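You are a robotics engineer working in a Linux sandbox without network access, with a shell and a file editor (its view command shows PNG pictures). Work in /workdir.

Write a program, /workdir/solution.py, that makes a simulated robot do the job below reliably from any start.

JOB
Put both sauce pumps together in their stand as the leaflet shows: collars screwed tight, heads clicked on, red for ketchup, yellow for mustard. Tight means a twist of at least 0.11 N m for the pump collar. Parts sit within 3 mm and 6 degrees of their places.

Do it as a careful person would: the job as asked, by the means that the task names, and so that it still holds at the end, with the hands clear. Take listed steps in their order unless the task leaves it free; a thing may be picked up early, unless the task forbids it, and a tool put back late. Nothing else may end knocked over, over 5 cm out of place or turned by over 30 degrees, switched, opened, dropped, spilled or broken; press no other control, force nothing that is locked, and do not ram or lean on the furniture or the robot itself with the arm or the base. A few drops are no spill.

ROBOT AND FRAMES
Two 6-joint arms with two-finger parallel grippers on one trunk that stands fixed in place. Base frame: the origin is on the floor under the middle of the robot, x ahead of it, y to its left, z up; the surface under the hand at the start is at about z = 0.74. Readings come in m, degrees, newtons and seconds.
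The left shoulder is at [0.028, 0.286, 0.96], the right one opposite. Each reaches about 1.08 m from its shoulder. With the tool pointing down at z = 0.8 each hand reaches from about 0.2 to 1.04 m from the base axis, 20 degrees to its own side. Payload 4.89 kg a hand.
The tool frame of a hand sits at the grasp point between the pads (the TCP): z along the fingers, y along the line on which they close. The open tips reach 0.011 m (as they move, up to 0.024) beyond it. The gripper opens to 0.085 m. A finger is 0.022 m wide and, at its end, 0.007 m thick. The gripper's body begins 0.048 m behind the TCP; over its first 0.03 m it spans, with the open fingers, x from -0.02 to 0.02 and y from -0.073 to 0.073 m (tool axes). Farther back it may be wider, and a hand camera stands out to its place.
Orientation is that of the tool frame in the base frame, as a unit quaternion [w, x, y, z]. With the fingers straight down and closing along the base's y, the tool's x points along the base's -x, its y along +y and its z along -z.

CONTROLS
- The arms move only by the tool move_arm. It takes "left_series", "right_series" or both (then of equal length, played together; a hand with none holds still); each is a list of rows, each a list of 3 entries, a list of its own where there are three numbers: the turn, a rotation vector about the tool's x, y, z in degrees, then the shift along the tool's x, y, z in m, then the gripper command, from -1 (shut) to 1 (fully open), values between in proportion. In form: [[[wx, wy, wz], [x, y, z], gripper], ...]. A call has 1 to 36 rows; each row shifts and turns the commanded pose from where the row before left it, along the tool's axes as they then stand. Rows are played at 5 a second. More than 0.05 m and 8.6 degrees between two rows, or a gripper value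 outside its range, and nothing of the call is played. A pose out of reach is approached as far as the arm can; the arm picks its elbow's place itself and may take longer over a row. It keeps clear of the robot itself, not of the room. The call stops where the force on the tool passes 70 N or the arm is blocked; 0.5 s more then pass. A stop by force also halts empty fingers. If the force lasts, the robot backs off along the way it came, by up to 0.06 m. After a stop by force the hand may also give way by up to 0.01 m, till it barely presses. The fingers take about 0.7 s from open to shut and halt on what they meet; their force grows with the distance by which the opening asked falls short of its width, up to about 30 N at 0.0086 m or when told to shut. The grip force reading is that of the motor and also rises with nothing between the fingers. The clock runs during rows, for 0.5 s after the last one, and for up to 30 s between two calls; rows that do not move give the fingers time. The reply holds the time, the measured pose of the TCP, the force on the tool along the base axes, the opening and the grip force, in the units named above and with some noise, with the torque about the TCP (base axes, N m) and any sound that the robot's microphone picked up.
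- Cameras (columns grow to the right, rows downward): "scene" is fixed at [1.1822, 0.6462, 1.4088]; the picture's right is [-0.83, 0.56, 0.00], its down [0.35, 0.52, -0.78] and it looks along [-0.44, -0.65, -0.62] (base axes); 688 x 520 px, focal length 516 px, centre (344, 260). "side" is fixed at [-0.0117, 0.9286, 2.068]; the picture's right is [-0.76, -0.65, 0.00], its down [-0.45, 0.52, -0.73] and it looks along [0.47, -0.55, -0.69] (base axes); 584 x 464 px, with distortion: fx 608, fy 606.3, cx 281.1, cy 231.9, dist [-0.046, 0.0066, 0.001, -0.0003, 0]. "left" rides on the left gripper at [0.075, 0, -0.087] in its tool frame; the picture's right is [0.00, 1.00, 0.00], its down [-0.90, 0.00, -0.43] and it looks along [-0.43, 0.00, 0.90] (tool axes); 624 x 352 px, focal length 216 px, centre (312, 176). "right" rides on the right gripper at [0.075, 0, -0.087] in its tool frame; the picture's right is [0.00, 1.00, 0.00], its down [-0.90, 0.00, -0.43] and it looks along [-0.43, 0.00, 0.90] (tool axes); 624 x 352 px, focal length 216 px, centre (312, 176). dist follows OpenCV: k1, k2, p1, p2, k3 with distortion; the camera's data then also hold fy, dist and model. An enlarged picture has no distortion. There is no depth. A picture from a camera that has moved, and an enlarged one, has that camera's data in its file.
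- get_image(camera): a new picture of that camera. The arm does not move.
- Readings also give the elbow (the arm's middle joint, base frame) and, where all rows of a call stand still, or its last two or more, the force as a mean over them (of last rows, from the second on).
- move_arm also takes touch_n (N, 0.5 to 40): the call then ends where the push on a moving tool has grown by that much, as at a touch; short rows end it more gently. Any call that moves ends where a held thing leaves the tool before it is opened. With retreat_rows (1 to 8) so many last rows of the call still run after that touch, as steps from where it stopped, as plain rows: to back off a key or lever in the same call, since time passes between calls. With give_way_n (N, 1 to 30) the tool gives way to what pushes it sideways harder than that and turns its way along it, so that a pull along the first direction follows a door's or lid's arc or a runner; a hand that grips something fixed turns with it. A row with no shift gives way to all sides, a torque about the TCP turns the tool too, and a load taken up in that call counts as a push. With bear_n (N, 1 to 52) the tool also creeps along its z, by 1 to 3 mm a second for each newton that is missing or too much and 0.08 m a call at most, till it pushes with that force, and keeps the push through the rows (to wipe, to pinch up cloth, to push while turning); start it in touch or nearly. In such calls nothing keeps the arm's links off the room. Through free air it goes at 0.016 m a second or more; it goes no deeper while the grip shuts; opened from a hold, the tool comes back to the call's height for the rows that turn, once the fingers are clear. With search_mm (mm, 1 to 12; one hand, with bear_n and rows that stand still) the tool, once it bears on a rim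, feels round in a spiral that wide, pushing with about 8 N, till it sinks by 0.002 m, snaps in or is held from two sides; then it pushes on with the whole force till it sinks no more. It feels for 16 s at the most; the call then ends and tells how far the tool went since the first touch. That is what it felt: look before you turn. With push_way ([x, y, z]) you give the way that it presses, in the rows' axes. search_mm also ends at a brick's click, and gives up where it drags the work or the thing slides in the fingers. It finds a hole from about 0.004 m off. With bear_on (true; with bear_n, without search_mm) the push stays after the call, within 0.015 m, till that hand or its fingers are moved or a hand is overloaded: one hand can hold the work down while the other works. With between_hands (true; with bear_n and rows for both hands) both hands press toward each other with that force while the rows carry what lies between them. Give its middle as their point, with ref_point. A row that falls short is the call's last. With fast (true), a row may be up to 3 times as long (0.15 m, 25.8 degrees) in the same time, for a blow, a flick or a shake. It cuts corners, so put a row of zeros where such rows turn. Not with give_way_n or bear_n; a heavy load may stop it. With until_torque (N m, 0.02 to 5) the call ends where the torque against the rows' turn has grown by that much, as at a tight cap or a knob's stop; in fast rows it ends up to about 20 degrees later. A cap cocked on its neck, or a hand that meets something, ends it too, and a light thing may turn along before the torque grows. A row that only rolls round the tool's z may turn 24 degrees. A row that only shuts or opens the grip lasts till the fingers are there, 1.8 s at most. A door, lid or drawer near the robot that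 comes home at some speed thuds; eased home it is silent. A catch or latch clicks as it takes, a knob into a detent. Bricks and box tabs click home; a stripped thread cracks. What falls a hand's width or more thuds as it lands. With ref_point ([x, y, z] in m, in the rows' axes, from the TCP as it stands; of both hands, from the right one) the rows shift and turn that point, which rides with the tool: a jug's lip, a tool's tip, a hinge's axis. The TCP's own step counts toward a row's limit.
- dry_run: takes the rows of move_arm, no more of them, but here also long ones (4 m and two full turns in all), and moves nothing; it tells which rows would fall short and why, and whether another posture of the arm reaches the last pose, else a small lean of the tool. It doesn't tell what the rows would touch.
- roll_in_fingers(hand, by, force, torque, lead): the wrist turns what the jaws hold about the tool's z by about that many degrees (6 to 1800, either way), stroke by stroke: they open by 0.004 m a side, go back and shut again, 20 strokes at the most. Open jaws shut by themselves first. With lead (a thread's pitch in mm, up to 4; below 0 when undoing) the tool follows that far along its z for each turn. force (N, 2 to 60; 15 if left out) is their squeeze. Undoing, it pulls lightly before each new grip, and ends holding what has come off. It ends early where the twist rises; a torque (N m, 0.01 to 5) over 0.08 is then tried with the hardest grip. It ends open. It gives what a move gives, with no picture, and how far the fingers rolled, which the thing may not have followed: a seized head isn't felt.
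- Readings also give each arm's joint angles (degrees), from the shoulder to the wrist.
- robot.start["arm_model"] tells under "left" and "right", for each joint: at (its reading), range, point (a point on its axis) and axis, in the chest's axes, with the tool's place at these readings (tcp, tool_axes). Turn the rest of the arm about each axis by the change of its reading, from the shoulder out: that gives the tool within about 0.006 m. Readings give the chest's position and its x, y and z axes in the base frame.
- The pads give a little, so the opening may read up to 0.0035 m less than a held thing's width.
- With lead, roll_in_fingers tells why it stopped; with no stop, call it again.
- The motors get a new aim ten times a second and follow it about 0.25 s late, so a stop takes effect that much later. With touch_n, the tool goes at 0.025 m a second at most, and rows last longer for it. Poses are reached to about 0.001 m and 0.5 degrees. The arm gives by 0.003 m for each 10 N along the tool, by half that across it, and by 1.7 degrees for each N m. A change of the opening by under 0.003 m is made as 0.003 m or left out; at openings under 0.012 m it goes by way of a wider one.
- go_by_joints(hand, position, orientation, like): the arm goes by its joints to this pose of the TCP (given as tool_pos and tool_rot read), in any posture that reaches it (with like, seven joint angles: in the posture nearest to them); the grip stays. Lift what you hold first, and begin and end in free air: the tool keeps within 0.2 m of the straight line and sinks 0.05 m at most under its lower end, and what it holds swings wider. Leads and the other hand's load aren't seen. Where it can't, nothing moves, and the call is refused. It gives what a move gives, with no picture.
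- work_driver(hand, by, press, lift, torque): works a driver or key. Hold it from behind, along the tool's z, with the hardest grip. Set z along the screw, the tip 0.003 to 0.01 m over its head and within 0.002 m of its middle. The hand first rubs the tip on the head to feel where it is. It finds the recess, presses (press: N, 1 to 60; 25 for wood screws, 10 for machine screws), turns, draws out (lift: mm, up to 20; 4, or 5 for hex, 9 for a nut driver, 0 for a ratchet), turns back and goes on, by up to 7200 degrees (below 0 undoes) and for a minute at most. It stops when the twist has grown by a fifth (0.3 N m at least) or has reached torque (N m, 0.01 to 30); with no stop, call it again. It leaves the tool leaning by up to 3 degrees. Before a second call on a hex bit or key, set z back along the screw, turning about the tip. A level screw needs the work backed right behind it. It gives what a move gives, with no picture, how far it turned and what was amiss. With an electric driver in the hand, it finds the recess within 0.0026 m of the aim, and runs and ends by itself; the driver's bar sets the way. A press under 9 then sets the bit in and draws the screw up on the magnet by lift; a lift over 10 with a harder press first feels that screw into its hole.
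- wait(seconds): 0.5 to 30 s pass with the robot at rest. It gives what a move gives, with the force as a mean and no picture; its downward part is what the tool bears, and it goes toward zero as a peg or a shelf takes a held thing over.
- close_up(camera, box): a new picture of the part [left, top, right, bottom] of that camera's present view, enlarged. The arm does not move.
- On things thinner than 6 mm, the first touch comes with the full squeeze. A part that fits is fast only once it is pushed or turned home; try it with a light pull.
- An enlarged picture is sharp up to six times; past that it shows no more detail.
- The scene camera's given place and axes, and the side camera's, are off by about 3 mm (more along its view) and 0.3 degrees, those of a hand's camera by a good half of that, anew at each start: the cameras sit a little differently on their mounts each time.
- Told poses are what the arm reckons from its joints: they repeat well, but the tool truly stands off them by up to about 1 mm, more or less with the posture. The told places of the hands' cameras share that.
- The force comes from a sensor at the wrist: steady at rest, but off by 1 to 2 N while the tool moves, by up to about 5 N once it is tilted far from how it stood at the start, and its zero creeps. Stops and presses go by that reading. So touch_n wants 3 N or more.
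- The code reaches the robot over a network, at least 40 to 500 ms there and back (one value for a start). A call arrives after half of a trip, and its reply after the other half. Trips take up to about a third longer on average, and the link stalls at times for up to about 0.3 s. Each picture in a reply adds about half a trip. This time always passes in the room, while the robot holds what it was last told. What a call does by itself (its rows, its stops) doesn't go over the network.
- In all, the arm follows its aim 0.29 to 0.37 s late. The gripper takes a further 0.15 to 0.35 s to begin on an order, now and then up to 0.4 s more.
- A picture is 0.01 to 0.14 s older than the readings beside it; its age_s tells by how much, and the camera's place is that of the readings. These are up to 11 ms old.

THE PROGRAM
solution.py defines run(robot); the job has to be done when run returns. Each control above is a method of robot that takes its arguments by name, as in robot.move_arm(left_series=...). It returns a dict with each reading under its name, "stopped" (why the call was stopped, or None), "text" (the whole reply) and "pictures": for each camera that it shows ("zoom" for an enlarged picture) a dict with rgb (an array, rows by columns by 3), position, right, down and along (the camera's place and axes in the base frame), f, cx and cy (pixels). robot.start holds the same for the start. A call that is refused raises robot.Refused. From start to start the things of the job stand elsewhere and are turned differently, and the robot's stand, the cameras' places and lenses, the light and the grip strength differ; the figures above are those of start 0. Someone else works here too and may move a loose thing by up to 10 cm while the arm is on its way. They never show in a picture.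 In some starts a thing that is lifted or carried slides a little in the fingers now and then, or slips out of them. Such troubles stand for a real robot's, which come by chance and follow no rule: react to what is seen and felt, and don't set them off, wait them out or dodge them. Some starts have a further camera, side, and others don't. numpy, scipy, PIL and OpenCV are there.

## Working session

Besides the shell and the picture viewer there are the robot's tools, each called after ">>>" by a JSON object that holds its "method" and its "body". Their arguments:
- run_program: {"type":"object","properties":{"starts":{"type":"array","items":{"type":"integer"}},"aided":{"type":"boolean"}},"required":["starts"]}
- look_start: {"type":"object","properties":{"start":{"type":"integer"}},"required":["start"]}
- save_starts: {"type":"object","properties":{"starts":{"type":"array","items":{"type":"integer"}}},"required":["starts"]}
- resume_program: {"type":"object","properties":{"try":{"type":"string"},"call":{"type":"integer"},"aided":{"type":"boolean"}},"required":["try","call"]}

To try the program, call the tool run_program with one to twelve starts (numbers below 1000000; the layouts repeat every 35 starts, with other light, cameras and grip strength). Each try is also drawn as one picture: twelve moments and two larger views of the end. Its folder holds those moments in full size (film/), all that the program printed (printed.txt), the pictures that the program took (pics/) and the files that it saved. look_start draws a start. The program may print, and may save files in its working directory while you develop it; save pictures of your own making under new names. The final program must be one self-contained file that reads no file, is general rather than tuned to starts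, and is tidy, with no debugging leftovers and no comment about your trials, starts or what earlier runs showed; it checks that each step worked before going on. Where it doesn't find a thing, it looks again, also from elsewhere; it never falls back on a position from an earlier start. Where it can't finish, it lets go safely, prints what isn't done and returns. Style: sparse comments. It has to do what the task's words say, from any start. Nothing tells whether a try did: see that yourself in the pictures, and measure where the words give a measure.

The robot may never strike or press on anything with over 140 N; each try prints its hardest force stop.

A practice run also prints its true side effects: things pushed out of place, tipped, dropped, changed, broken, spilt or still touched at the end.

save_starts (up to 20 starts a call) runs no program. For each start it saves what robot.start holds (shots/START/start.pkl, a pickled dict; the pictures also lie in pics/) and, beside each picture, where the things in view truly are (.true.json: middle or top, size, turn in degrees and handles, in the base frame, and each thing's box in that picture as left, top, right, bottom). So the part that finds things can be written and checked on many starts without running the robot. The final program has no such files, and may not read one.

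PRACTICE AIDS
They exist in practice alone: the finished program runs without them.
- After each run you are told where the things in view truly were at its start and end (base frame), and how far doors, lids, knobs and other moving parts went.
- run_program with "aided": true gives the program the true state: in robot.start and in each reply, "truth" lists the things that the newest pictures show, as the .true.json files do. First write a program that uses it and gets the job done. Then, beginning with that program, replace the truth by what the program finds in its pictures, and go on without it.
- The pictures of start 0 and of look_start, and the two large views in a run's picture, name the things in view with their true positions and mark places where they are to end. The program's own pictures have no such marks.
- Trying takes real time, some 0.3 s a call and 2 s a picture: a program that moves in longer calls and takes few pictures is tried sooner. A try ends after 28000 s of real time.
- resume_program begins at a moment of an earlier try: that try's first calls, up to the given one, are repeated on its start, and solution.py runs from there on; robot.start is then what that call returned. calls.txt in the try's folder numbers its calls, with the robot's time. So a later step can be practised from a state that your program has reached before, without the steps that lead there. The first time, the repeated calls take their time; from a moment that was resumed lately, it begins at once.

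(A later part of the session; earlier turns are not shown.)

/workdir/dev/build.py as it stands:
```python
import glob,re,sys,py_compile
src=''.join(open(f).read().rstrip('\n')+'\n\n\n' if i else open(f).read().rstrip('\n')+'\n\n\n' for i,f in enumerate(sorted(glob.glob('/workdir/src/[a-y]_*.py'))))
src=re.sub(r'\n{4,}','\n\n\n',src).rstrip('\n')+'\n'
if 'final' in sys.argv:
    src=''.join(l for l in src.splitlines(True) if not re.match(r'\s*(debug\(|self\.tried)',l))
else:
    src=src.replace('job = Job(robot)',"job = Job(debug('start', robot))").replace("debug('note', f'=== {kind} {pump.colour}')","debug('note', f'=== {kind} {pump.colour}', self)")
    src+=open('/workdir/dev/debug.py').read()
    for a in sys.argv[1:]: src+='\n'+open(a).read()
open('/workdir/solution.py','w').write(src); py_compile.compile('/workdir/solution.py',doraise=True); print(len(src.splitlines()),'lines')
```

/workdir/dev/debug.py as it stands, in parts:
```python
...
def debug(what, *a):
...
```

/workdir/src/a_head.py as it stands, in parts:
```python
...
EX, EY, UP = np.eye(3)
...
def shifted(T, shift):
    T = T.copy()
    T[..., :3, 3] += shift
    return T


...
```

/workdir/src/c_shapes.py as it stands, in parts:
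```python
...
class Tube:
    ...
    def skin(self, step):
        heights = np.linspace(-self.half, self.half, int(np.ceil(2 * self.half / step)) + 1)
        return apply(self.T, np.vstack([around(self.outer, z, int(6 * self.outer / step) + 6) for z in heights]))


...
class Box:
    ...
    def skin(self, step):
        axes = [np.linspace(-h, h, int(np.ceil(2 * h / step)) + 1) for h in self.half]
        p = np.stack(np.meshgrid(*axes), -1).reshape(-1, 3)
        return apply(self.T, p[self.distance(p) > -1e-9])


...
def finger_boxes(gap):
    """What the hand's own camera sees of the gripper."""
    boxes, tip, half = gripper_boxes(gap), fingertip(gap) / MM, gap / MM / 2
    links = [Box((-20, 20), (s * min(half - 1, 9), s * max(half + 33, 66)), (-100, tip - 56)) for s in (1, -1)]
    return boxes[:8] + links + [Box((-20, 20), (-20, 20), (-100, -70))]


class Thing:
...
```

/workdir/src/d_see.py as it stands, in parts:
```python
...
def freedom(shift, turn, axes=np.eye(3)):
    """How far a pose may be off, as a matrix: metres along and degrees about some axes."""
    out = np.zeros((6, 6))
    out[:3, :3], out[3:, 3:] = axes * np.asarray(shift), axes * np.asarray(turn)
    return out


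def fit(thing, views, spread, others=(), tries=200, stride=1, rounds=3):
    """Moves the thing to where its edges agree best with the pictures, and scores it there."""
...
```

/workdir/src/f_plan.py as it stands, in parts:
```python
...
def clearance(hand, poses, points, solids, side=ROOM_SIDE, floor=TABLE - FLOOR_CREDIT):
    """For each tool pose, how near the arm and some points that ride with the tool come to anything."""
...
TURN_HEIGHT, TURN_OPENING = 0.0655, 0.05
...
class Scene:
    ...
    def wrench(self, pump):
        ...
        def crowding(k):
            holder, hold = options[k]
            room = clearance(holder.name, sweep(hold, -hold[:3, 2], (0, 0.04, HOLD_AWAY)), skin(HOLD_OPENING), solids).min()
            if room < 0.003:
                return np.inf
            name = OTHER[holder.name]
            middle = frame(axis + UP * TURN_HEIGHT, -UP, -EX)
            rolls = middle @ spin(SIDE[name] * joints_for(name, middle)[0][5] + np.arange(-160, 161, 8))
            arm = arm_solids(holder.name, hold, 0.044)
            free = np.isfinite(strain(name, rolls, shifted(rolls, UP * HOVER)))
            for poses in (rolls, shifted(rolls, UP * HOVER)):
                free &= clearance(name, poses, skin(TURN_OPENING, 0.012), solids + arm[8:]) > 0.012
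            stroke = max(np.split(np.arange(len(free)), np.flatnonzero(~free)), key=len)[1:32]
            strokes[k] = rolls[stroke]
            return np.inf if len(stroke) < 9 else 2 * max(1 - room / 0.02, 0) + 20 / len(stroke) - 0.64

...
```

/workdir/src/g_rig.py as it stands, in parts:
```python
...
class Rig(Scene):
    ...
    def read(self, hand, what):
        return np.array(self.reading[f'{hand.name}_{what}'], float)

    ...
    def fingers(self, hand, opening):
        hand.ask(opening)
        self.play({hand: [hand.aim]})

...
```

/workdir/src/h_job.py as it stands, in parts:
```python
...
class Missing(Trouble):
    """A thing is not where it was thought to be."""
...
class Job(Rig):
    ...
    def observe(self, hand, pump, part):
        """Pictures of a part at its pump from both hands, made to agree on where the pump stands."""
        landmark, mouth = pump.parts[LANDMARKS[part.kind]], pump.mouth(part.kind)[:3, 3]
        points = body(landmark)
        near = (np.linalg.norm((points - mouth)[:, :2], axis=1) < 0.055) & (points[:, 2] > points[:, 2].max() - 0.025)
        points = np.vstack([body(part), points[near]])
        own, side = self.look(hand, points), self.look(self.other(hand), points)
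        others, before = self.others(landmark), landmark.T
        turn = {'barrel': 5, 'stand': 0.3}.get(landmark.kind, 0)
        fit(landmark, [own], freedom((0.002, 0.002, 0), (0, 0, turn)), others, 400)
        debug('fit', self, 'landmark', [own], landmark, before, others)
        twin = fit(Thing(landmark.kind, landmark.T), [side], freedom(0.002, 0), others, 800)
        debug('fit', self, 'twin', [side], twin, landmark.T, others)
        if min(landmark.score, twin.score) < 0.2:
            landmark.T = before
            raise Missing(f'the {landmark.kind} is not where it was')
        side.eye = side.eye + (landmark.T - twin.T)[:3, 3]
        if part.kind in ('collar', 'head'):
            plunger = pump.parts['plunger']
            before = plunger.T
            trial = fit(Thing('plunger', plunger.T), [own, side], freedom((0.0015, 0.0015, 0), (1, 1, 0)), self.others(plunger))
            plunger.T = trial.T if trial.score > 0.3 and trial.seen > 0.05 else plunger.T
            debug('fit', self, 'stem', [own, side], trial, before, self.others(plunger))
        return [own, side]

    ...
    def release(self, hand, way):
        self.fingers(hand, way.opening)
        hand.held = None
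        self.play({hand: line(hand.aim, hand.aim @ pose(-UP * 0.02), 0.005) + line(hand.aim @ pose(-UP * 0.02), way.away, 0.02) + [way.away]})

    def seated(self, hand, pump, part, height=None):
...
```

```bash
cd /workdir; cat dev/off.py dev/tplan.py dev/ov.py dev/sheet.py; ls runs | tail -20; ls runs/017_start9
```

```text
import pickle,glob,sys,time,os
sys.path.insert(0,'/workdir/dev'); sys.path.insert(0,'/workdir')
from sheet import sheet
for _f in sorted(glob.glob('/workdir/src/[a-y]_*.py')): exec(compile(open(_f).read(),_f,'exec'))
np.set_printoptions(precision=2,suppress=True,linewidth=170)
NAMES={'sauce jar':'jar','steel jar cover':'cover','pump barrel':'barrel','valve ball':'ball','pump spring':'spring','pump plunger':'plunger','pump collar':'collar','red pump head':'head','yellow pump head':'head','sauce pump stand':'stand'}
def load(s):
    return pickle.load(open(glob.glob(f'/workdir/runs/01[34]_start{s}/pics.pkl')[0],'rb'))
STARTS=[0,2,3,4,5,7,8,9,12,15,19,25,28,30,34]
def tool_of(state,h):
    w,x,y,z=state[h+'_tool_rot']; T=pose(state[h+'_tool_pos']); T[:3,:3]=Rotation.from_quat([x,y,z,w]).as_matrix(); return T
def truths(P):
    out=[]
    for p in P:
        for t in p.get('truth') or []:
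            if not any(o['name']==t['name'] and np.linalg.norm(np.subtract(o['centre'],t['centre']))<0.004 for o in out): out.append(t)
    return out
def overlay(view,things,scale=1,others=(),crop=None,col=(255,0,255)):
    im=view.rgb.astype(np.uint8); o=np.zeros(2)
    if crop is not None:
        uv,d=view.project(crop[0]); r=int(crop[1]*view.f/d)
        o=np.round(uv-r); 
        im=cv2.warpAffine(im,np.array([[1,0,-o[0]],[0,1,-o[1]]],float),(2*r,2*r)); scale=crop[2]/(2*r)
    im=cv2.resize(im,None,fx=scale,fy=scale,interpolation=cv2.INTER_CUBIC)
    for t in things:
        for u,v in (contour(t,view,others)[1]-o+0.5)*scale-0.5: cv2.circle(im,(int(round(u)),int(round(v))),0 if scale<1.2 else 1,col,-1)
    return im
def residuals(t,views,groups,others=()):
    """median signed residual (mm, along 'outward' from the given ref) per edge group"""
    out=[]
    for g in groups:
        tt=Thing(t.kind,t.T,shape=Shape(t.shape.solids,[g],t.shape.height/MM))
        r=[]
        for v in views:
            pts,uv,nrm,gain,w=contour(tt,v,others)
            if len(pts)<3: continue
            E=Evidence(tt,[v],others,0.0015)
            if len(E.weight)!=len(pts): continue
            k=np.argmax(E.strength*np.exp(-0.5*(E.where/np.linalg.norm(gain,axis=1)[:,None]/0.0008)**2),1); i=np.arange(len(k))
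            r.append(np.c_[apply(inverse(t.T),pts),gain@t.T[:3,:3],E.where[i,k],E.strength[i,k]])
        out.append(np.vstack(r) if r else np.zeros((0,8)))
    return out
def views_of(P,tags=('survey',)):
    cal={p['hand']:mount_error(p,0.0852)[0] for p in P if p['tag']=='open'}
    out=[]
    for p in P:
        if p['tag'] in tags:
            v=View(p,cal[p['hand']],p['state'][p['hand']+'_finger_gap']); v.tag=p['tag']; v.name=p['hand']; out.append(v)
    return out
def from_truth(t):
    k=NAMES.get(t['name'])
    if k is None: return None
    c=np.array(t['centre']); H=SHAPES[k].height
    return k,c,t['tilt'],t['yaw']
def regress(r,circ=True):
    r=r[r[:,7]>0.3]
    if len(r)<10: return None
    rad=unit(r[:,:3]*(1,1,0)); A=np.c_[dot(r[:,3:6],rad),r[:,5]]*1e-3; b=r[:,6]; w=r[:,7]/np.linalg.norm(r[:,3:6],axis=1)*1000
    x=np.zeros(2)
    for i in range(8):
        e=(b-A@x)*1000/np.linalg.norm(r[:,3:6],axis=1); ww=w/(1+(e/0.3)**2)
        x=np.linalg.solve(A.T@(A*ww[:,None]**2)+np.eye(2)*1e-1,A.T@(b*ww**2))
    return x,np.median(np.abs(e)),len(r)

import json
from PIL import Image
def fitrec(run,n):
    d=f'/workdir/runs/{run}/'; R=pickle.load(open(d+f'fits/{n:03d}.pkl','rb')); V=[]
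    for call,name,eye,gap,me in R['views']:
        p=picture_of(run,call)
        v=View(p,me,gap); v.raw_eye=v.eye; v.eye=eye; v.name=name; V.append(v)
    for v in V: v.hand=v.hand+[s for o in V if o is not v for s in hand_solids(o.tool,0.06)[8:]]
    things=[Thing(k,T,c) for k,T,c in R['things']]
    me=min([t for t in things if t.kind==R['kind']],key=lambda t:np.linalg.norm(t.T-R['T']))
    R.update(V=V,thing=Thing(R['kind'],R['T']),others=solids_of([t for t in things if t is not me]),all=things)
    return R

def picture_of(run,call):
    d=f'/workdir/runs/{run}/'
    k=[int(l.split()[0]) for l in open(d+'calls.txt') if 'close_up' in l].index(call)
    f=sorted(glob.glob(d+'pics/*_zoom.json'),key=lambda f:int(os.path.basename(f).split('_')[0]))[k]
    p=json.load(open(f)); p['rgb']=np.array(Image.open(f[:-4]+'png').convert('RGB')); return p
exec(open('/workdir/dev/off.py').read())
from multiprocessing import Pool
def one(s):
    F=[Thing(k,T,c) for k,T,c in pickle.load(open(f'/tmp/found{s}.pkl','rb'))]
    hands={h:Hand(h,frame((0.6,0.35*SIDE[h],1.05),-UP,-EX)) for h in SIDE}
    sc=Scene(hands); sc.things=F; stand=[t for t in F if t.kind=='stand'][0]
    pumps=[Pump(c) for c in WELLS]; out=[]
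    for p in pumps: p.parts['stand']=stand
    for kind in SEATS:
        for p in pumps:
            loose=[t for t in F if t.kind==kind and all(t is not q.parts.get(kind) for q in pumps)]
            board=[t for t in F if t.kind==('left board' if p.colour=='red' else 'right board')][0]
            part=min(loose,key=lambda t:np.linalg.norm(t.middle-board.middle))
            t0=time.time()
            cost,g=sc.grasp(part,list(hands.values()),lambda h,G,w:sc.placing(h,part,G,w,p)[0])
            m=f'{kind[:4]}'
            if g is None: out.append(m+f' NONE tilt {angle(part.axis,UP):.0f} at {part.middle*1000}'); part.T=p.seat(kind); p.parts[kind]=part; continue
            h=g.hand; G=inverse(part.T)@g.T; pc,pl=sc.placing(h,part,G,g.width,p); t1=time.time()
            m+=f' {h.name[0]} c{cost:.1f}+{pc:.1f} t{angle(part.axis,UP):.0f} l{angle(g.T[:3,2],-UP):.0f}/{angle(G[:3,2],-UP):.0f} d{pl.drop*1000:.0f} {t1-t0:.1f}s'
            try:
                o=sc.other(h); mouth=p.mouth(kind)[:3,3]
                pts=mouth+np.vstack([around(0.012,z) for z in (0.002,0.02)])
                own=unit(at(pl.hover@MOUNT)-mouth)
                av=[x for T in (g.T,g.hover,pl.hover,pl.final,pl.away) for x in arm_solids(h.name,T,0.085)]
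                W=sc.viewpoint(o,pts,0.27,(25,38),lambda b:3*(b@own)**2,av,hand_solids(pl.hover,g.width)); t2=time.time()
                n=len(sc.route(o,W)); o.aim=W
                h.gap=g.opening; n2=len(sc.route(h,g.hover)); h.aim=g.lifted; h.gap=g.width; h.held=part; h.hold=G
                n3=len(sc.route(h,pl.hover))
                m+=f' w{angle(at(W@MOUNT)-mouth,own):.0f} {t2-t1:.1f}s r{n},{n2},{n3} {time.time()-t2:.1f}s'
            except Trouble as e: m+=' TROUBLE '+str(e)
            h.aim=pl.away; h.held=None; h.gap=pl.opening
            part.T=p.seat(kind); p.parts[kind]=part; out.append(m)
    return f'START {s}\n  '+'\n  '.join(' | '.join(out[i:i+2]) for i in range(0,16,2))
if __name__=='__main__':
    S=[int(a) for a in sys.argv[1:]] or STARTS
    with Pool(2) as p:
        for m in p.imap(one,S): print(m)
import sys,glob,cv2,numpy as np
# usage: ov.py run_start idx... [cols]
d=f'/workdir/runs/{sys.argv[1]}/ov/'
ims=[]
for a in sys.argv[2:]:
    im=cv2.imread(glob.glob(d+f'{int(a):03d}_*')[0])
    if im.shape[0]==352:
        for k in range(im.shape[1]//624):
            p=im[:,k*624:(k+1)*624].copy(); cv2.putText(p,a,(4,18),0,0.6,(0,255,255),2); ims.append(p)
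    else: cv2.imwrite('/tmp/m.png',im); sys.exit()
if len(ims)%2: ims.append(ims[0]*0)
cv2.imwrite('/tmp/m.png',np.vstack([np.hstack(ims[i:i+2]) for i in range(0,len(ims),2)]))
import pickle,sys,numpy as np,cv2
from PIL import Image
def sheet(ims,cols,scale=1,out='/tmp/m.png'):
    ims=[cv2.resize(i,None,fx=scale,fy=scale,interpolation=cv2.INTER_AREA if scale<1 else cv2.INTER_CUBIC) if scale!=1 else i for i in ims]
    h=max(i.shape[0] for i in ims); w=max(i.shape[1] for i in ims)
    W=np.zeros((h*((len(ims)+cols-1)//cols),w*cols,3),np.uint8)
    for k,i in enumerate(ims): W[k//cols*h:k//cols*h+i.shape[0],k%cols*w:k%cols*w+i.shape[1]]=i
    Image.fromarray(W).save(out)
014_start12
014_start15
014_start19
014_start2
014_start25
014_start28
014_start3
014_start34
014_start4
014_start5
014_start7
014_start9
015_start3
016_start0
016_start3
016_start30
016_start9
017_start0
017_start3
017_start9
calls.txt
film
film.png
fits
log.txt
ov
pics
printed.txt
solution.py
state
```

View /workdir/start0/pics/000_scene.png

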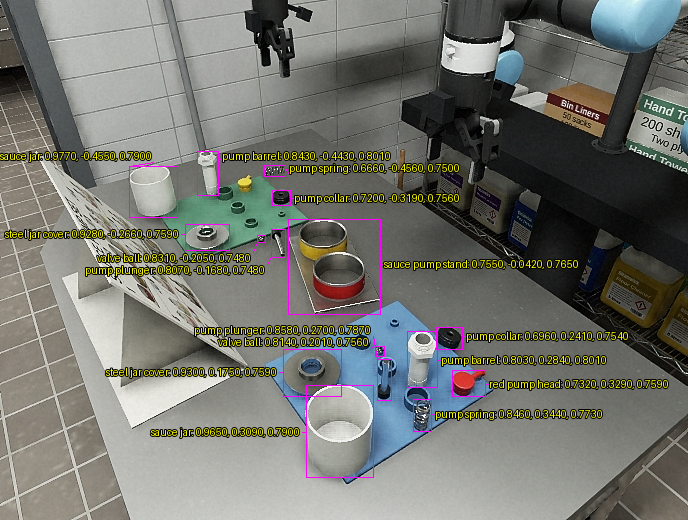

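```bash
cd /workdir; python3 - <<'E'
import re
p='src/h_job.py'; s=open(p).read()
s=s.replace("""        self.fingers(hand, way.opening)
        hand.held = None
""","""        self.fingers(hand, way.opening)
        hand.held.T = shifted(hand.held.T, -UP * way.drop)
        hand.held = None
""")
s=s.replace("""        fit(landmark, [own], freedom((0.002, 0.002, 0), (0, 0, turn)), others, 400)
        debug('fit', self, 'landmark', [own], landmark, before, others)
        twin = fit(Thing(landmark.kind, landmark.T), [side], freedom(0.002, 0), others, 800)
        debug('fit', self, 'twin', [side], twin, landmark.T, others)
        if min(landmark.score, twin.score) < 0.2:
            landmark.T = before
            raise Missing(f'the {landmark.kind} is not where it was')
        side.eye = side.eye + (landmark.T - twin.T)[:3, 3]
""","""        mine = fit(Thing(landmark.kind, landmark.T), [own], freedom((0.002, 0.002, 0), (0, 0, turn)), others, 400)
        debug('fit', self, 'landmark', [own], mine, before, others)
        if mine.score > 0.25 and mine.seen > 0.04:
            landmark.T = mine.T
        twin = fit(Thing(landmark.kind, landmark.T), [side], freedom(0.002, 0), others, 800)
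        debug('fit', self, 'twin', [side], twin, landmark.T, others)
        if twin.score < 0.2:
            landmark.T = before
            raise Missing(f'the {landmark.kind} is not where it was')
        side.eye = side.eye + (landmark.T - twin.T)[:3, 3]
""")
open(p,'w').write(s)
p='src/f_plan.py'; s=open(p).read()
s=s.replace("""                free &= clearance(name, poses, skin(TURN_OPENING, 0.012), solids + arm[8:]) > 0.012
""","""                free &= clearance(name, poses, skin(TURN_OPENING, 0.012), solids + arm[12:]) > 0.012
                free &= clearance(name, poses, skin(TURN_OPENING, 0.012), arm[8:12]) > 0.004
""")
open(p,'w').write(s)
p='src/c_shapes.py'; s=open(p).read()
s=s.replace("min(half - 1, 9)","min(half - 1, 12)")
open(p,'w').write(s)
E
python3 dev/build.py; ls /tmp/*.png | head -30; ls runs | head -30
```

```text
1779 lines
/tmp/a.png
/tmp/b.png
/tmp/c.png
/tmp/m.png
/tmp/m0.png
/tmp/m1.png
/tmp/m2.png
003_start0
004_start0
005_start0
006_start0
007_start0
008_start0
009_start0
010_start0
011_start0
012_start0
013_start0
013_start30
013_start8
014_start12
014_start15
014_start19
014_start2
014_start25
014_start28
014_start3
014_start34
014_start4
014_start5
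014_start7
014_start9
015_start3
016_start0
016_start3
016_start30
016_start9
```

>>> {"method": "run_program", "body": {"starts": [0,1,2,3,4,5], "aided": true}}

```text
start 0: the program ran to its end; ended at 505 s after 237 calls; force stops 0; side effects: none; picture: runs/018_start0/film.png
truly, at the start (base frame, m): sauce pump stand middle [0.755, -0.042, 0.765], turned -107.0 degrees; sauce jar middle [0.965, 0.309, 0.79], turned 76.0 degrees; steel jar cover middle [0.93, 0.175, 0.759], turned -90.0 degrees; pump barrel middle [0.803, 0.284, 0.801], turned 2.0 degrees; valve ball middle [0.814, 0.201, 0.756], turned -21.0 degrees; pump spring middle [0.846, 0.344, 0.773], turned -174.0 degrees; pump plunger middle [0.858, 0.27, 0.787], turned -95.0 degrees; sauce jar middle [0.977, -0.455, 0.79], turned -55.0 degrees; steel jar cover middle [0.928, -0.266, 0.759], turned -15.0 degrees; pump barrel middle [0.843, -0.443, 0.801], turned 75.0 degrees; valve ball middle [0.831, -0.205, 0.748], turned -21.0 degrees; pump spring middle [0.666, -0.456, 0.75], turned 79.0 degrees; pump plunger middle [0.807, -0.168, 0.748], turned 1.0 degrees; pump collar middle [0.696, 0.241, 0.754], turned 86.0 degrees; red pump head middle [0.732, 0.329, 0.759], turned -91.0 degrees; pump collar middle [0.72, -0.319, 0.756], turned 151.0 degrees
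truly, at the end (base frame, m): sauce pump stand middle [0.755, -0.042, 0.765], turned -107.0 degrees; sauce jar middle [0.773, 0.015, 0.79], turned 2.0 degrees; steel jar cover middle [0.774, 0.015, 0.838], turned -75.0 degrees; pump barrel middle [0.774, 0.014, 0.817], turned -105.0 degrees; valve ball middle [0.774, 0.014, 0.777], turned 39.0 degrees; pump spring middle [0.774, 0.014, 0.812], turned 66.0 degrees; pump plunger middle [0.775, 0.014, 0.876], turned -125.0 degrees; sauce jar middle [0.737, -0.099, 0.79], turned 79.0 degrees; steel jar cover middle [0.737, -0.1, 0.838], turned -93.0 degrees; pump barrel middle [0.737, -0.1, 0.817], turned 45.0 degrees; valve ball middle [0.738, -0.1, 0.777], turned 92.0 degrees; pump spring middle [0.738, -0.101, 0.812], turned -16.0 degrees; pump plunger middle [0.807, -0.168, 0.748], turned 1.0 degrees; pump collar middle [0.696, 0.241, 0.754], turned 86.0 degrees; red pump head middle [0.732, 0.329, 0.759], turned -91.0 degrees; pump collar middle [0.72, -0.319, 0.756], turned 151.0 degrees
the ball could not be taken; trying again
the ball is not where it was; trying again
the plunger cannot be taken as it lies; trying again
the plunger cannot be taken as it lies; trying again
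the plunger cannot be taken as it lies; trying again
the plunger cannot be taken as it lies; trying again
the plunger cannot be taken as it lies; trying again
the plunger cannot be taken as it lies; trying again
Not done: too many mishaps

start 1: the program ran to its end; ended at 821 s after 385 calls; force stops 0; side effects: none; picture: runs/018_start1/film.png
truly, at the start (base frame, m): sauce pump stand middle [0.654, -0.062, 0.765], turned -94.0 degrees; sauce jar middle [0.917, 0.373, 0.789], turned -56.0 degrees; steel jar cover middle [0.88, 0.175, 0.759], turned -90.0 degrees; pump barrel middle [0.792, 0.354, 0.801], turned -56.0 degrees; valve ball middle [0.725, 0.271, 0.756], turned -13.0 degrees; pump spring middle [0.675, 0.252, 0.773], turned -26.0 degrees; pump plunger middle [0.779, 0.118, 0.787], turned -5.0 degrees; sauce jar middle [0.873, -0.398, 0.79], turned -128.0 degrees; steel jar cover middle [0.847, -0.219, 0.759], turned -78.0 degrees; pump barrel middle [0.775, -0.41, 0.801], turned -90.0 degrees; valve ball middle [0.563, -0.316, 0.748], turned 132.0 degrees; pump spring middle [0.765, -0.22, 0.773], turned 159.0 degrees; pump plunger middle [0.715, -0.24, 0.787], turned -63.0 degrees; pump collar middle [0.73, 0.119, 0.756], turned 178.0 degrees; red pump head middle [0.709, 0.382, 0.753], turned -139.0 degrees; pump collar middle [0.716, -0.333, 0.756], turned 77.0 degrees
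truly, at the end (base frame, m): sauce pump stand middle [0.654, -0.062, 0.765], turned -94.0 degrees; sauce jar middle [0.659, -0.001, 0.79], turned -144.0 degrees; steel jar cover middle [0.659, -0.001, 0.838], turned -91.0 degrees; pump barrel middle [0.659, -0.001, 0.817], turned -164.0 degrees; valve ball middle [0.66, -0.001, 0.777], turned -14.0 degrees; pump spring middle [0.659, -0.002, 0.812], turned -59.0 degrees; pump plunger middle [0.659, -0.002, 0.876], turned -4.0 degrees; sauce jar middle [0.65, -0.122, 0.79], turned 7.0 degrees; steel jar cover middle [0.65, -0.123, 0.838], turned -108.0 degrees; pump barrel middle [0.651, -0.123, 0.817], turned 44.0 degrees; valve ball middle [0.65, -0.123, 0.777], turned 43.0 degrees; pump spring middle [0.65, -0.123, 0.812], turned -155.0 degrees; pump plunger middle [0.65, -0.123, 0.876], turned -81.0 degrees; pump collar middle [0.659, -0.001, 0.867], turned -113.0 degrees; red pump head middle [0.642, -0.002, 0.915], turned -95.0 degrees; pump collar middle [0.65, -0.123, 0.867], turned 160.0 degrees
the barrel has slipped out; trying again
the collar caught on its way down; trying again

start 2: the program ran to its end; ended at 769 s after 360 calls; force stops 0; side effects: none; picture: runs/018_start2/film.png
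truly, at the start (base frame, m): sauce pump stand middle [0.741, 0.009, 0.765], turned -98.0 degrees; sauce jar middle [0.874, 0.393, 0.79], turned -67.0 degrees; steel jar cover middle [0.88, 0.225, 0.759], turned -90.0 degrees; pump barrel middle [0.762, 0.328, 0.801], turned -105.0 degrees; valve ball middle [0.676, 0.173, 0.756], turned -146.0 degrees; pump spring middle [0.919, 0.298, 0.773], turned 158.0 degrees; pump plunger middle [0.767, 0.177, 0.787], turned -16.0 degrees; sauce jar middle [0.885, -0.416, 0.79], turned 161.0 degrees; steel jar cover middle [0.88, -0.225, 0.759], turned -90.0 degrees; pump barrel middle [0.699, -0.17, 0.801], turned 152.0 degrees; valve ball middle [0.846, -0.174, 0.756], turned 123.0 degrees; pump spring middle [0.751, -0.245, 0.773], turned 104.0 degrees; pump plunger middle [0.74, -0.292, 0.787], turned -54.0 degrees; pump collar middle [0.722, 0.254, 0.756], turned 8.0 degrees; red pump head middle [0.681, 0.374, 0.759], turned -43.0 degrees; pump collar middle [0.648, -0.244, 0.754], turned -21.0 degrees
truly, at the end (base frame, m): sauce pump stand middle [0.741, 0.009, 0.765], turned -98.0 degrees; sauce jar middle [0.749, 0.069, 0.79], turned -174.0 degrees; steel jar cover middle [0.748, 0.069, 0.838], turned -87.0 degrees; pump barrel middle [0.748, 0.068, 0.817], turned 134.0 degrees; valve ball middle [0.748, 0.068, 0.777], turned -127.0 degrees; pump spring middle [0.748, 0.068, 0.812], turned 127.0 degrees; pump plunger middle [0.748, 0.068, 0.876], turned -31.0 degrees; sauce jar middle [0.731, -0.051, 0.79], turned -35.0 degrees; steel jar cover middle [0.731, -0.052, 0.838], turned 30.0 degrees; pump barrel middle [0.731, -0.053, 0.817], turned 105.0 degrees; valve ball middle [0.73, -0.053, 0.777], turned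 111.0 degrees; pump spring middle [0.73, -0.053, 0.812], turned 94.0 degrees; pump plunger middle [0.73, -0.053, 0.876], turned -98.0 degrees; pump collar middle [0.748, 0.068, 0.867], turned 64.0 degrees; red pump head middle [0.731, 0.069, 0.916], turned -97.0 degrees; pump collar middle [0.731, -0.053, 0.867], turned -1.0 degrees
the head caught on its way down; trying again
the head caught on its way down; trying again
the head caught on its way down; trying again

start 3: the program ran to its end; ended at 539 s after 231 calls; force stops 0; side effects: none; picture: runs/018_start3/film.png
truly, at the start (base frame, m): sauce pump stand middle [0.811, 0.009, 0.765], turned -88.0 degrees; sauce jar middle [0.959, 0.417, 0.789], turned 152.0 degrees; steel jar cover middle [0.93, 0.225, 0.759], turned -90.0 degrees; pump barrel middle [0.825, 0.36, 0.801], turned -90.0 degrees; valve ball middle [0.853, 0.237, 0.756], turned -38.0 degrees; pump spring middle [0.715, 0.138, 0.75], turned 0.0 degrees; pump plunger middle [0.859, 0.304, 0.787], turned 40.0 degrees; sauce jar middle [0.998, -0.391, 0.789], turned 127.0 degrees; steel jar cover middle [0.93, -0.225, 0.759], turned -90.0 degrees; pump barrel middle [0.647, -0.234, 0.758], turned 111.0 degrees; valve ball middle [0.76, -0.154, 0.748], turned 2.0 degrees; pump spring middle [0.884, -0.394, 0.773], turned 22.0 degrees; pump plunger middle [0.646, -0.272, 0.748], turned -82.0 degrees; pump collar middle [0.738, 0.269, 0.756], turned 26.0 degrees; red pump head middle [0.74, 0.425, 0.754], turned -153.0 degrees; pump collar middle [0.75, -0.28, 0.756], turned -90.0 degrees
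truly, at the end (base frame, m): sauce pump stand middle [0.811, 0.009, 0.765], turned -88.0 degrees; sauce jar middle [0.809, 0.07, 0.79], turned 49.0 degrees; steel jar cover middle [0.809, 0.07, 0.838], turned -60.0 degrees; pump barrel middle [0.808, 0.071, 0.817], turned -104.0 degrees; valve ball middle [0.808, 0.07, 0.777], turned -80.0 degrees; pump spring middle [0.808, 0.071, 0.812], turned -26.0 degrees; pump plunger middle [0.808, 0.07, 0.876], turned 59.0 degrees; sauce jar middle [0.812, -0.051, 0.79], turned -112.0 degrees; steel jar cover middle [0.813, -0.051, 0.838], turned 60.0 degrees; pump barrel middle [0.812, -0.049, 0.817], turned 24.0 degrees; valve ball middle [0.813, -0.049, 0.777], turned 91.0 degrees; pump spring middle [0.812, -0.05, 0.812], turned 66.0 degrees; pump plunger middle [0.813, -0.05, 0.876], turned -177.0 degrees; pump collar middle [0.808, 0.071, 0.873], turned 11.0 degrees; red pump head middle [0.74, 0.425, 0.754], turned -153.0 degrees; pump collar middle [0.75, -0.28, 0.756], turned -90.0 degrees
no room for two hands at the pump; trying again
no room for two hands at the pump; trying again
no room for two hands at the pump; trying again
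no room for two hands at the pump; trying again
no room for two hands at the pump; trying again
no room for two hands at the pump; trying again
Not done: too many mishaps

start 4: the program ran to its end; ended at 816 s after 371 calls; force stops 0; side effects: ketchup head is still touched; picture: runs/018_start4/film.png
truly, at the start (base frame, m): sauce pump stand middle [0.765, -0.005, 0.765], turned -91.0 degrees; sauce jar middle [0.989, 0.417, 0.789], turned -104.0 degrees; steel jar cover middle [0.93, 0.225, 0.759], turned -90.0 degrees; pump barrel middle [0.787, 0.46, 0.758], turned 180.0 degrees; valve ball middle [0.767, 0.181, 0.756], turned 56.0 degrees; pump spring middle [0.854, 0.2, 0.773], turned 99.0 degrees; pump plunger middle [0.904, 0.347, 0.787], turned 21.0 degrees; sauce jar middle [1.002, -0.404, 0.788], turned -86.0 degrees; steel jar cover middle [0.93, -0.225, 0.759], turned -90.0 degrees; pump barrel middle [0.824, -0.167, 0.801], turned -176.0 degrees; valve ball middle [0.822, -0.252, 0.756], turned 133.0 degrees; pump spring middle [0.884, -0.418, 0.765], turned 170.0 degrees; pump plunger middle [0.81, -0.462, 0.748], turned 6.0 degrees; pump collar middle [0.692, 0.254, 0.753], turned 102.0 degrees; red pump head middle [0.758, 0.317, 0.759], turned 0.0 degrees; pump collar middle [0.737, -0.274, 0.756], turned 42.0 degrees
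truly, at the end (base frame, m): sauce pump stand middle [0.765, -0.005, 0.765], turned -91.0 degrees; sauce jar middle [0.765, 0.055, 0.79], turned -170.0 degrees; steel jar cover middle [0.765, 0.055, 0.838], turned -10.0 degrees; pump barrel middle [0.764, 0.054, 0.817], turned 31.0 degrees; valve ball middle [0.764, 0.054, 0.777], turned 106.0 degrees; pump spring middle [0.764, 0.054, 0.812], turned 64.0 degrees; pump plunger middle [0.764, 0.055, 0.876], turned -18.0 degrees; sauce jar middle [0.764, -0.065, 0.79], turned 47.0 degrees; steel jar cover middle [0.764, -0.065, 0.838], turned 30.0 degrees; pump barrel middle [0.764, -0.065, 0.817], turned 164.0 degrees; valve ball middle [0.765, -0.065, 0.777], turned 58.0 degrees; pump spring middle [0.764, -0.065, 0.812], turned -151.0 degrees; pump plunger middle [0.765, -0.066, 0.876], turned 29.0 degrees; pump collar middle [0.764, 0.054, 0.867], turned 55.0 degrees; red pump head middle [0.749, 0.056, 0.94], turned -90.0 degrees; pump collar middle [0.764, -0.065, 0.867], turned -88.0 degrees
a move was refused: row 1 steps farther than a row can; nothing moved; trying again
a move was refused: row 1 steps farther than a row can; nothing moved; trying again
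the head caught on its way down; trying again
the head caught on its way down; trying again
the head caught on its way down; trying again
the head caught on its way down; trying again
the head caught on its way down; trying again
the head caught on its way down; trying again
Not done: too many mishaps

start 5: the program ran to its end; ended at 309 s after 144 calls; force stops 0; side effects: none; picture: runs/018_start5/film.png
truly, at the start (base frame, m): sauce pump stand middle [0.704, 0.012, 0.765], turned -93.0 degrees; sauce jar middle [0.913, 0.399, 0.79], turned 145.0 degrees; steel jar cover middle [0.88, 0.225, 0.759], turned -90.0 degrees; pump barrel middle [0.776, 0.316, 0.801], turned -136.0 degrees; valve ball middle [0.699, 0.186, 0.756], turned -157.0 degrees; pump spring middle [0.695, 0.279, 0.773], turned -117.0 degrees; pump plunger middle [0.644, 0.182, 0.779], turned 157.0 degrees; sauce jar middle [0.88, -0.34, 0.79], turned -90.0 degrees; steel jar cover middle [0.857, -0.22, 0.759], turned 24.0 degrees; pump barrel middle [0.715, -0.334, 0.801], turned 17.0 degrees; valve ball middle [0.758, -0.153, 0.748], turned -167.0 degrees; pump spring middle [0.716, -0.282, 0.773], turned -4.0 degrees; pump plunger middle [0.586, -0.195, 0.748], turned -78.0 degrees; pump collar middle [0.786, 0.398, 0.756], turned -170.0 degrees; red pump head middle [0.665, 0.406, 0.753], turned 8.0 degrees; pump collar middle [0.713, -0.158, 0.755], turned 176.0 degrees
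truly, at the end (base frame, m): sauce pump stand middle [0.704, 0.012, 0.765], turned -93.0 degrees; sauce jar middle [0.707, 0.073, 0.79], turned 56.0 degrees; steel jar cover middle [0.708, 0.072, 0.838], turned -30.0 degrees; pump barrel middle [0.708, 0.072, 0.817], turned 75.0 degrees; valve ball middle [0.699, 0.186, 0.756], turned -157.0 degrees; pump spring middle [0.695, 0.279, 0.773], turned -117.0 degrees; pump plunger middle [0.644, 0.182, 0.779], turned 157.0 degrees; sauce jar middle [0.701, -0.049, 0.79], turned 89.0 degrees; steel jar cover middle [0.701, -0.05, 0.838], turned 9.0 degrees; pump barrel middle [0.715, -0.334, 0.801], turned 17.0 degrees; valve ball middle [0.758, -0.153, 0.748], turned -167.0 degrees; pump spring middle [0.716, -0.282, 0.773], turned -4.0 degrees; pump plunger middle [0.586, -0.195, 0.748], turned -78.0 degrees; pump collar middle [0.786, 0.398, 0.756], turned -170.0 degrees; red pump head middle [0.665, 0.406, 0.753], turned 8.0 degrees; pump collar middle [0.713, -0.158, 0.755], turned 176.0 degrees
the left arm was stopped on its way; trying again
the barrel has slipped out; trying again
the barrel cannot be taken as it lies; trying again
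the barrel cannot be taken as it lies; trying again
the barrel cannot be taken as it lies; trying again
the barrel cannot be taken as it lies; trying again
the barrel cannot be taken as it lies; trying again
the barrel cannot be taken as it lies; trying again
Not done: too many mishaps
```

```bash
cd /workdir; for s in 0 1 2 3 4 5; do echo "--- $s"; grep -E -B4 'TROUBLE' runs/018_start$s/log.txt | cut -c1-230 | head -46; done
```

```text
--- 0
    [143 t305.8] right at [ 829.6 -200.6  772.1] F [-1.1  0.8  1.6] gap 23.9 {'touch_n': 5} stopped in row 18 (right hand): the force on the tool changed by as much as was asked; the comm []
    [145 t308.1] right at [ 830.3 -198.9  779.1] F [-0.2  3.5  9.7] gap 0.0 {}  []
  shut 0.0 for 16.0
    [147 t312.5] right at [ 817.2 -179.1  838.6] F [-0.5  2.   0.5] gap 23.9 {}  []
  TROUBLE [147 t312.5] Trouble: the ball could not be taken
    grasp right ball at [ 831.8 -205.1  748. ] tilt 0 lean 30/30 low 4.5 open 24
    #49 inspect ball s0.08 seen 0.65 judged 0.02 moved [-2.9 -0.2 -0. ] 0.0d tilt 0.1 TRUE err [-13.1  -3.2  -0. ] tilt 141
  TROUBLE [150 t319.3] Missing: the ball is not where it was
--
  === plunger yellow
   call 234 cpu 56
    grasp right plunger at [ 807.9 -168.5  749.3] tilt 94 lean 15/95 low 28.0 open 26
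    #70 inspect plunger s0.60 seen 0.73 judged 0.50 moved [-0.   1.1 -0.3] 1.7d tilt 96.1 TRUE err [ 0.9  0.6  1. ] tilt 95
  TROUBLE [237 t505.1] Trouble: the plunger cannot be taken as it lies
  TROUBLE [237 t505.1] Trouble: the plunger cannot be taken as it lies
  TROUBLE [237 t505.1] Trouble: the plunger cannot be taken as it lies
  TROUBLE [237 t505.1] Trouble: the plunger cannot be taken as it lies
  TROUBLE [237 t505.1] Trouble: the plunger cannot be taken as it lies
  TROUBLE [237 t505.1] Trouble: the plunger cannot be taken as it lies
--- 1
    grasp left barrel at [ 792.7  354.4  800.4] tilt 1 lean 1/0 low 84.5 open 55
    #33 inspect barrel s0.56 seen 0.63 judged 0.45 moved [ 0.2 -0.7  0.4] 0.5d tilt 0.1 TRUE err [ 0.9 -0.4 -0.2] tilt 0
  shut 38.9 for 39.0
    [103 t194.0] left at [ 792.4  353.3  887.9] F [-0.4  0.4 -0.6] gap 0.0 {'touch_n': 12} stopped in row 8 (left hand): the held thing left the tool; the commanded pose is now the measu []
  TROUBLE [103 t194.0] Missing: the barrel has slipped out
--
    #96 stem plunger s0.54 seen 0.47 moved [-0.9 -0.2  0. ] 0.7d tilt 0.8 TRUE err [-1.  -0.1 -0. ] tilt 1
    #97 part collar s0.54 seen 0.89 moved [-1.4 -1.9  1.1] 0.3d tilt 0.4 TRUE err [-2.  -0.5 -0.3] tilt 0
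    [307 t632.4] right at [ 645.7 -125.5  892.7] F [ 1.   0.2  0.9] gap 39.2 {'touch_n': 5} stopped in row 25 (right hand): the force on the tool changed by as much as was asked; the comm []
  lowered: short 5.6 of depth 50.5, drop 0.0
  TROUBLE [308 t635.5] Trouble: the collar caught on its way down
--- 2
    #103 stem plunger s0.46 seen 0.36 moved [-0.   0.1  0. ] 0.4d tilt 1.0 TRUE err [-0.3  0.3 -0. ] tilt 0
    #104 part head s0.49 seen 0.86 moved [ 0.2  0.1  0.4] 0.5d tilt 0.3 TRUE err [ 2.3  2.  -0.1] tilt 2
    [320 t699.5] left at [ 749.3   69.   947.5] F [-0.2  0.3  1.1] gap 33.6 {'touch_n': 5} stopped in row 12 (left hand): the force on the tool changed by as much as was asked; the comma []
  lowered: short 11.4 of depth 11.0, drop 0.0
  TROUBLE [321 t700.8] Trouble: the head caught on its way down
--
    #107 stem plunger s0.46 seen 0.35 moved [-0.1  0.1  0. ] 0.2d tilt 1.1 TRUE err [-0.3  0.3 -0. ] tilt 0
    #108 part head s0.47 seen 0.86 moved [ 0.   0.2 -0.4] 0.2d tilt 0.2 TRUE err [ 2.9  2.1 -0.1] tilt 2
    [325 t705.0] left at [ 748.9   69.1  947.2] F [ 0.4 -0.3  1.2] gap 33.6 {'touch_n': 5} stopped in row 11 (left hand): the force on the tool changed by as much as was asked; the comma []
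  lowered: short 11.2 of depth 11.0, drop 0.0
  TROUBLE [326 t706.3] Trouble: the head caught on its way down
--
    #111 stem plunger s0.46 seen 0.35 moved [ 0.1  0.1 -0. ] 0.0d tilt 1.1 TRUE err [-0.2  0.4 -0. ] tilt 0
    #112 part head s0.48 seen 0.87 moved [-0.3 -0.3  0. ] 0.1d tilt 0.3 TRUE err [ 1.9  1.6 -0.6] tilt 2
    [330 t710.6] left at [ 749.1   67.9  947.3] F [ 1.1  0.2  1.3] gap 33.6 {'touch_n': 5} stopped in row 12 (left hand): the force on the tool changed by as much as was asked; the comma []
  lowered: short 11.1 of depth 11.0, drop 0.0
  TROUBLE [331 t711.9] Trouble: the head caught on its way down
--- 3
    #83 twin barrel s0.57 seen 0.17 moved [-0.8  0.2  0.4] 0.0d tilt 0.0 TRUE err [ 0.6 -1.1  0.4] tilt 0
    #84 stem plunger s0.46 seen 0.49 moved [-1.1  0.2 -0. ] 0.4d tilt 0.1 TRUE err [ 2.1 -1.  -0. ] tilt 0
    #85 part collar s0.44 seen 1.23 moved [-0.   0.3  0.7] 0.8d tilt 0.6 TRUE err [ 1.3 -1.5  0.2] tilt 0
  seated: score 0.44 off [-0.1 -0.3  0.2] tilt 0.6 yaw 163.7
  TROUBLE [231 t538.2] Trouble: no room for two hands at the pump
  TROUBLE [231 t538.2] Trouble: no room for two hands at the pump
  TROUBLE [231 t538.2] Trouble: no room for two hands at the pump
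  TROUBLE [231 t538.2] Trouble: no room for two hands at the pump
  TROUBLE [231 t538.2] Trouble: no room for two hands at the pump
  TROUBLE [231 t538.2] Trouble: no room for two hands at the pump
--- 4
  holder gap 42.8
    #85 turn collar s0.41 seen 0.65 moved [-0.2 -1.6  0. ] 0.0d tilt 0.0 TRUE err [-0.3 -0.3  0. ] tilt 0
    [251 t550.1] right at [ 766.9   56.2  889.2] F [ 0.4  1.2  0.4] gap 38.4 {'until_torque': 0.08} stopped in row 30 (right hand): the torque grew by the amount asked; the commanded pose is now  []
  twist 0.000 at 712
  TROUBLE [254 t554.0] Trouble: a move was refused: row 1 steps farther than a row can; nothing moved
--
  holder gap 42.4
    #87 turn collar s0.42 seen 0.65 moved [ 2.6 -0.4  0. ] 0.0d tilt 0.0 TRUE err [ 2.3 -0.7  6. ] tilt 0
    [265 t581.7] right at [ 768.9   56.5  892.6] F [ 0.5 -0.2 -0.2] gap 40.1 {'until_torque': 0.08} stopped in row 5 (right hand): the torque grew by the amount asked; the commanded pose is now t []
  twist 0.040 at 32
  TROUBLE [268 t585.6] Trouble: a move was refused: row 1 steps farther than a row can; nothing moved
--
    #104 stem plunger s0.33 seen 0.37 moved [-0.1 -0.3  0. ] 0.3d tilt 0.5 TRUE err [ 3.3  3.3 -0. ] tilt 1
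    #105 part head s0.51 seen 0.85 moved [ 0.4 -0.7 -0.6] 0.6d tilt 0.8 TRUE err [ 2.4  1.3 -0.1] tilt 1
    [343 t784.3] left at [ 768.3   58.7  949.1] F [ 0.6  1.3  1.7] gap 33.6 {'touch_n': 5} stopped in row 12 (left hand): the force on the tool changed by as much as was asked; the comma []
  lowered: short 11.1 of depth 11.0, drop 0.0
  TROUBLE [344 t785.7] Trouble: the head caught on its way down
--
    #108 stem plunger s0.36 seen 0.36 moved [-0.  -0.3  0. ] 0.2d tilt 0.6 TRUE err [ 3.2  3.1 -0. ] tilt 1
    #109 part head s0.51 seen 0.85 moved [ 0.2 -0.  -0.2] 0.6d tilt 0.7 TRUE err [ 2.   1.6 -0.2] tilt 1
    [348 t790.3] left at [ 768.5   58.6  949.3] F [ 0.6  1.1  1.7] gap 33.6 {'touch_n': 5} stopped in row 12 (left hand): the force on the tool changed by as much as was asked; the comma []
  lowered: short 11.1 of depth 11.0, drop 0.0
  TROUBLE [349 t791.7] Trouble: the head caught on its way down
--
    #112 stem plunger s0.37 seen 0.35 moved [-0.2 -0.1  0. ] 0.2d tilt 0.7 TRUE err [ 3.1  3.  -0. ] tilt 1
    #113 part head s0.53 seen 0.85 moved [-0.5 -0.  -0. ] 0.1d tilt 0.2 TRUE err [ 1.7  1.2 -0.4] tilt 2
    [353 t796.4] left at [ 767.3   58.7  949.6] F [ 0.6  1.1  1.8] gap 33.6 {'touch_n': 5} stopped in row 12 (left hand): the force on the tool changed by as much as was asked; the comma []
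  lowered: short 11.1 of depth 11.0, drop 0.0
  TROUBLE [354 t797.8] Trouble: the head caught on its way down
--
    #116 stem plunger s0.37 seen 0.37 moved [-0.  -0.3 -0. ] 0.1d tilt 0.7 TRUE err [ 3.1  2.7 -0. ] tilt 1
    #117 part head s0.53 seen 0.84 moved [ 0.4  0.1 -0. ] 0.1d tilt 0.5 TRUE err [ 2.2  1.6  0.2] tilt 1
    [358 t802.4] left at [ 768.5   58.   949.3] F [ 0.7  1.3  1.4] gap 33.6 {'touch_n': 5} stopped in row 11 (left hand): the force on the tool changed by as much as was asked; the comma []
  lowered: short 11.2 of depth 11.0, drop 0.0
  TROUBLE [359 t803.8] Trouble: the head caught on its way down
--
    #120 stem plunger s0.37 seen 0.37 moved [-0.2 -0.   0. ] 0.1d tilt 0.8 TRUE err [ 2.9  2.7 -0. ] tilt 1
    #121 part head s0.53 seen 0.84 moved [ 0.2  0.1  0.2] 0.1d tilt 0.4 TRUE err [ 1.7  1.6  0.3] tilt 2
    [363 t808.4] left at [ 767.1   58.3  949.5] F [ 0.6  0.7  1.6] gap 33.6 {'touch_n': 5} stopped in row 12 (left hand): the force on the tool changed by as much as was asked; the comma []
  lowered: short 11.2 of depth 11.0, drop 0.0
  TROUBLE [364 t809.8] Trouble: the head caught on its way down
--
    #124 stem plunger s0.36 seen 0.37 moved [-0.1 -0.1 -0. ] 0.0d tilt 0.7 TRUE err [ 2.8  2.6 -0. ] tilt 1
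    #125 part head s0.54 seen 0.85 moved [-0.1  0.  -0.1] 0.1d tilt 0.3 TRUE err [ 2.2  1.8  0.2] tilt 2
    [368 t814.6] left at [ 767.2   58.3  949.4] F [ 0.3  1.2  1.1] gap 33.6 {'touch_n': 5} stopped in row 12 (left hand): the force on the tool changed by as much as was asked; the comma []
  lowered: short 11.1 of depth 11.0, drop 0.0
--- 5
    grasp left barrel at [ 776.2  315.5  800. ] tilt 0 lean 0/0 low 84.5 open 55
    #30 inspect barrel s0.60 seen 0.61 judged 0.48 moved [ 0.2  0.6  1.1] 0.4d tilt 0.0 TRUE err [ 0.4  0.1  0. ] tilt 0
  shut 38.9 for 39.0
    [101 t219.1] left at [ 744.5  162.1  988.8] F [ 0.6  0.3  0.2] gap 0.0 {} stopped in row 15 (left hand): the held thing left the tool; the commanded pose is now the meas ['heard: thud']
  TROUBLE [101 t219.1] Trouble: the left arm was stopped on its way
  TROUBLE [103 t222.8] Missing: the barrel has slipped out
--
    #38 part barrel s0.59 seen 0.89 moved [-0.6  0.1  0.8] 0.3d tilt 0.4 TRUE err [-1.4  0.   0.2] tilt 0
  seated: score 0.59 off [-0.1  0.1  0.2] tilt 0.4 yaw 138.2
  === barrel yellow
   call 144 cpu 42
  TROUBLE [144 t308.4] Trouble: the barrel cannot be taken as it lies
  TROUBLE [144 t308.4] Trouble: the barrel cannot be taken as it lies
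  TROUBLE [144 t308.4] Trouble: the barrel cannot be taken as it lies
  TROUBLE [144 t308.4] Trouble: the barrel cannot be taken as it lies
  TROUBLE [144 t308.4] Trouble: the barrel cannot be taken as it lies
  TROUBLE [144 t308.4] Trouble: the barrel cannot be taken as it lies
```

```bash
cd /workdir; grep survey runs/018_start5/log.txt; tail -22 runs/018_start5/log.txt | cut -c1-200; python3 dev/ov.py 018_start5 31
```

```text
  #1 survey left b 0.46; right  0.50; stand 0.39; leafle 0.47; jar 0.58; jar 0.55; cover 0.61; cover 0.56; head 0.49; head 0.42; barrel 0.42; barrel 0.40; collar 0.54 t21; collar 0.48; plunge 0.45 t96; plunge 0.43; spring 0.32; spring 0.32; ball 0.71; ball 0.41
  #31 survey left b 0.50; right  0.49; stand 0.25; jar 0.55; cover 0.61; jar 0.58; cover 0.56; leafle 0.48; head 0.58; head 0.50; barrel 0.44 t83; barrel 0.41; collar 0.52 t21; collar 0.48; plunge 0.45 t96; plunge 0.43; spring 0.36; spring 0.29; ball 0.64
  TROUBLE [101 t219.1] Trouble: the left arm was stopped on its way
  TROUBLE [103 t222.8] Missing: the barrel has slipped out
  #31 survey left b 0.50; right  0.49; stand 0.25; jar 0.55; cover 0.61; jar 0.58; cover 0.56; leafle 0.48; head 0.58; head 0.50; barrel 0.44 t83; barrel 0.41; collar 0.52 t21; collar 0.48; plunge 0.4
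    grasp left barrel at [ 753.1  188.4  800. ] tilt 0 lean 0/0 low 84.5 open 55
    #32 inspect barrel s0.68 seen 0.62 judged 0.55 moved [-0.1  0.2  0.9] 0.1d tilt 0.0 TRUE err [ 0.  -0.3 -0. ] tilt 0
  shut 39.2 for 39.0
    #33 landmark cover s0.49 seen 0.66 moved [ 0.3 -0.3  0. ] 0.0d tilt 0.0 TRUE err [-0.8 -0.5  0. ] tilt 0
    #34 twin cover s0.53 seen 0.57 moved [-0.3  1.6 -0.1] 0.0d tilt 0.0 TRUE err [-1.1  1.1 -0.1] tilt 0
    #35 part barrel s0.52 seen 0.87 moved [-1.   0.3  1.7] 0.2d tilt 0.4 TRUE err [-1.1  0.1  0.2] tilt 0
  lowered: short -0.6 of depth 81.4, drop 3.6
    #36 landmark cover s0.47 seen 0.60 moved [-0.9  0.6  0. ] 0.0d tilt 0.0 TRUE err [-1.7  0.1  0. ] tilt 0
    #37 twin cover s0.53 seen 0.39 moved [ 0.5  1.2 -0.3] 0.0d tilt 0.0 TRUE err [-1.2  1.3 -0.3] tilt 0
    #38 part barrel s0.59 seen 0.89 moved [-0.6  0.1  0.8] 0.3d tilt 0.4 TRUE err [-1.4  0.   0.2] tilt 0
  seated: score 0.59 off [-0.1  0.1  0.2] tilt 0.4 yaw 138.2
  === barrel yellow
   call 144 cpu 42
  TROUBLE [144 t308.4] Trouble: the barrel cannot be taken as it lies
  TROUBLE [144 t308.4] Trouble: the barrel cannot be taken as it lies
  TROUBLE [144 t308.4] Trouble: the barrel cannot be taken as it lies
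  TROUBLE [144 t308.4] Trouble: the barrel cannot be taken as it lies
  TROUBLE [144 t308.4] Trouble: the barrel cannot be taken as it lies
  TROUBLE [144 t308.4] Trouble: the barrel cannot be taken as it lies
```

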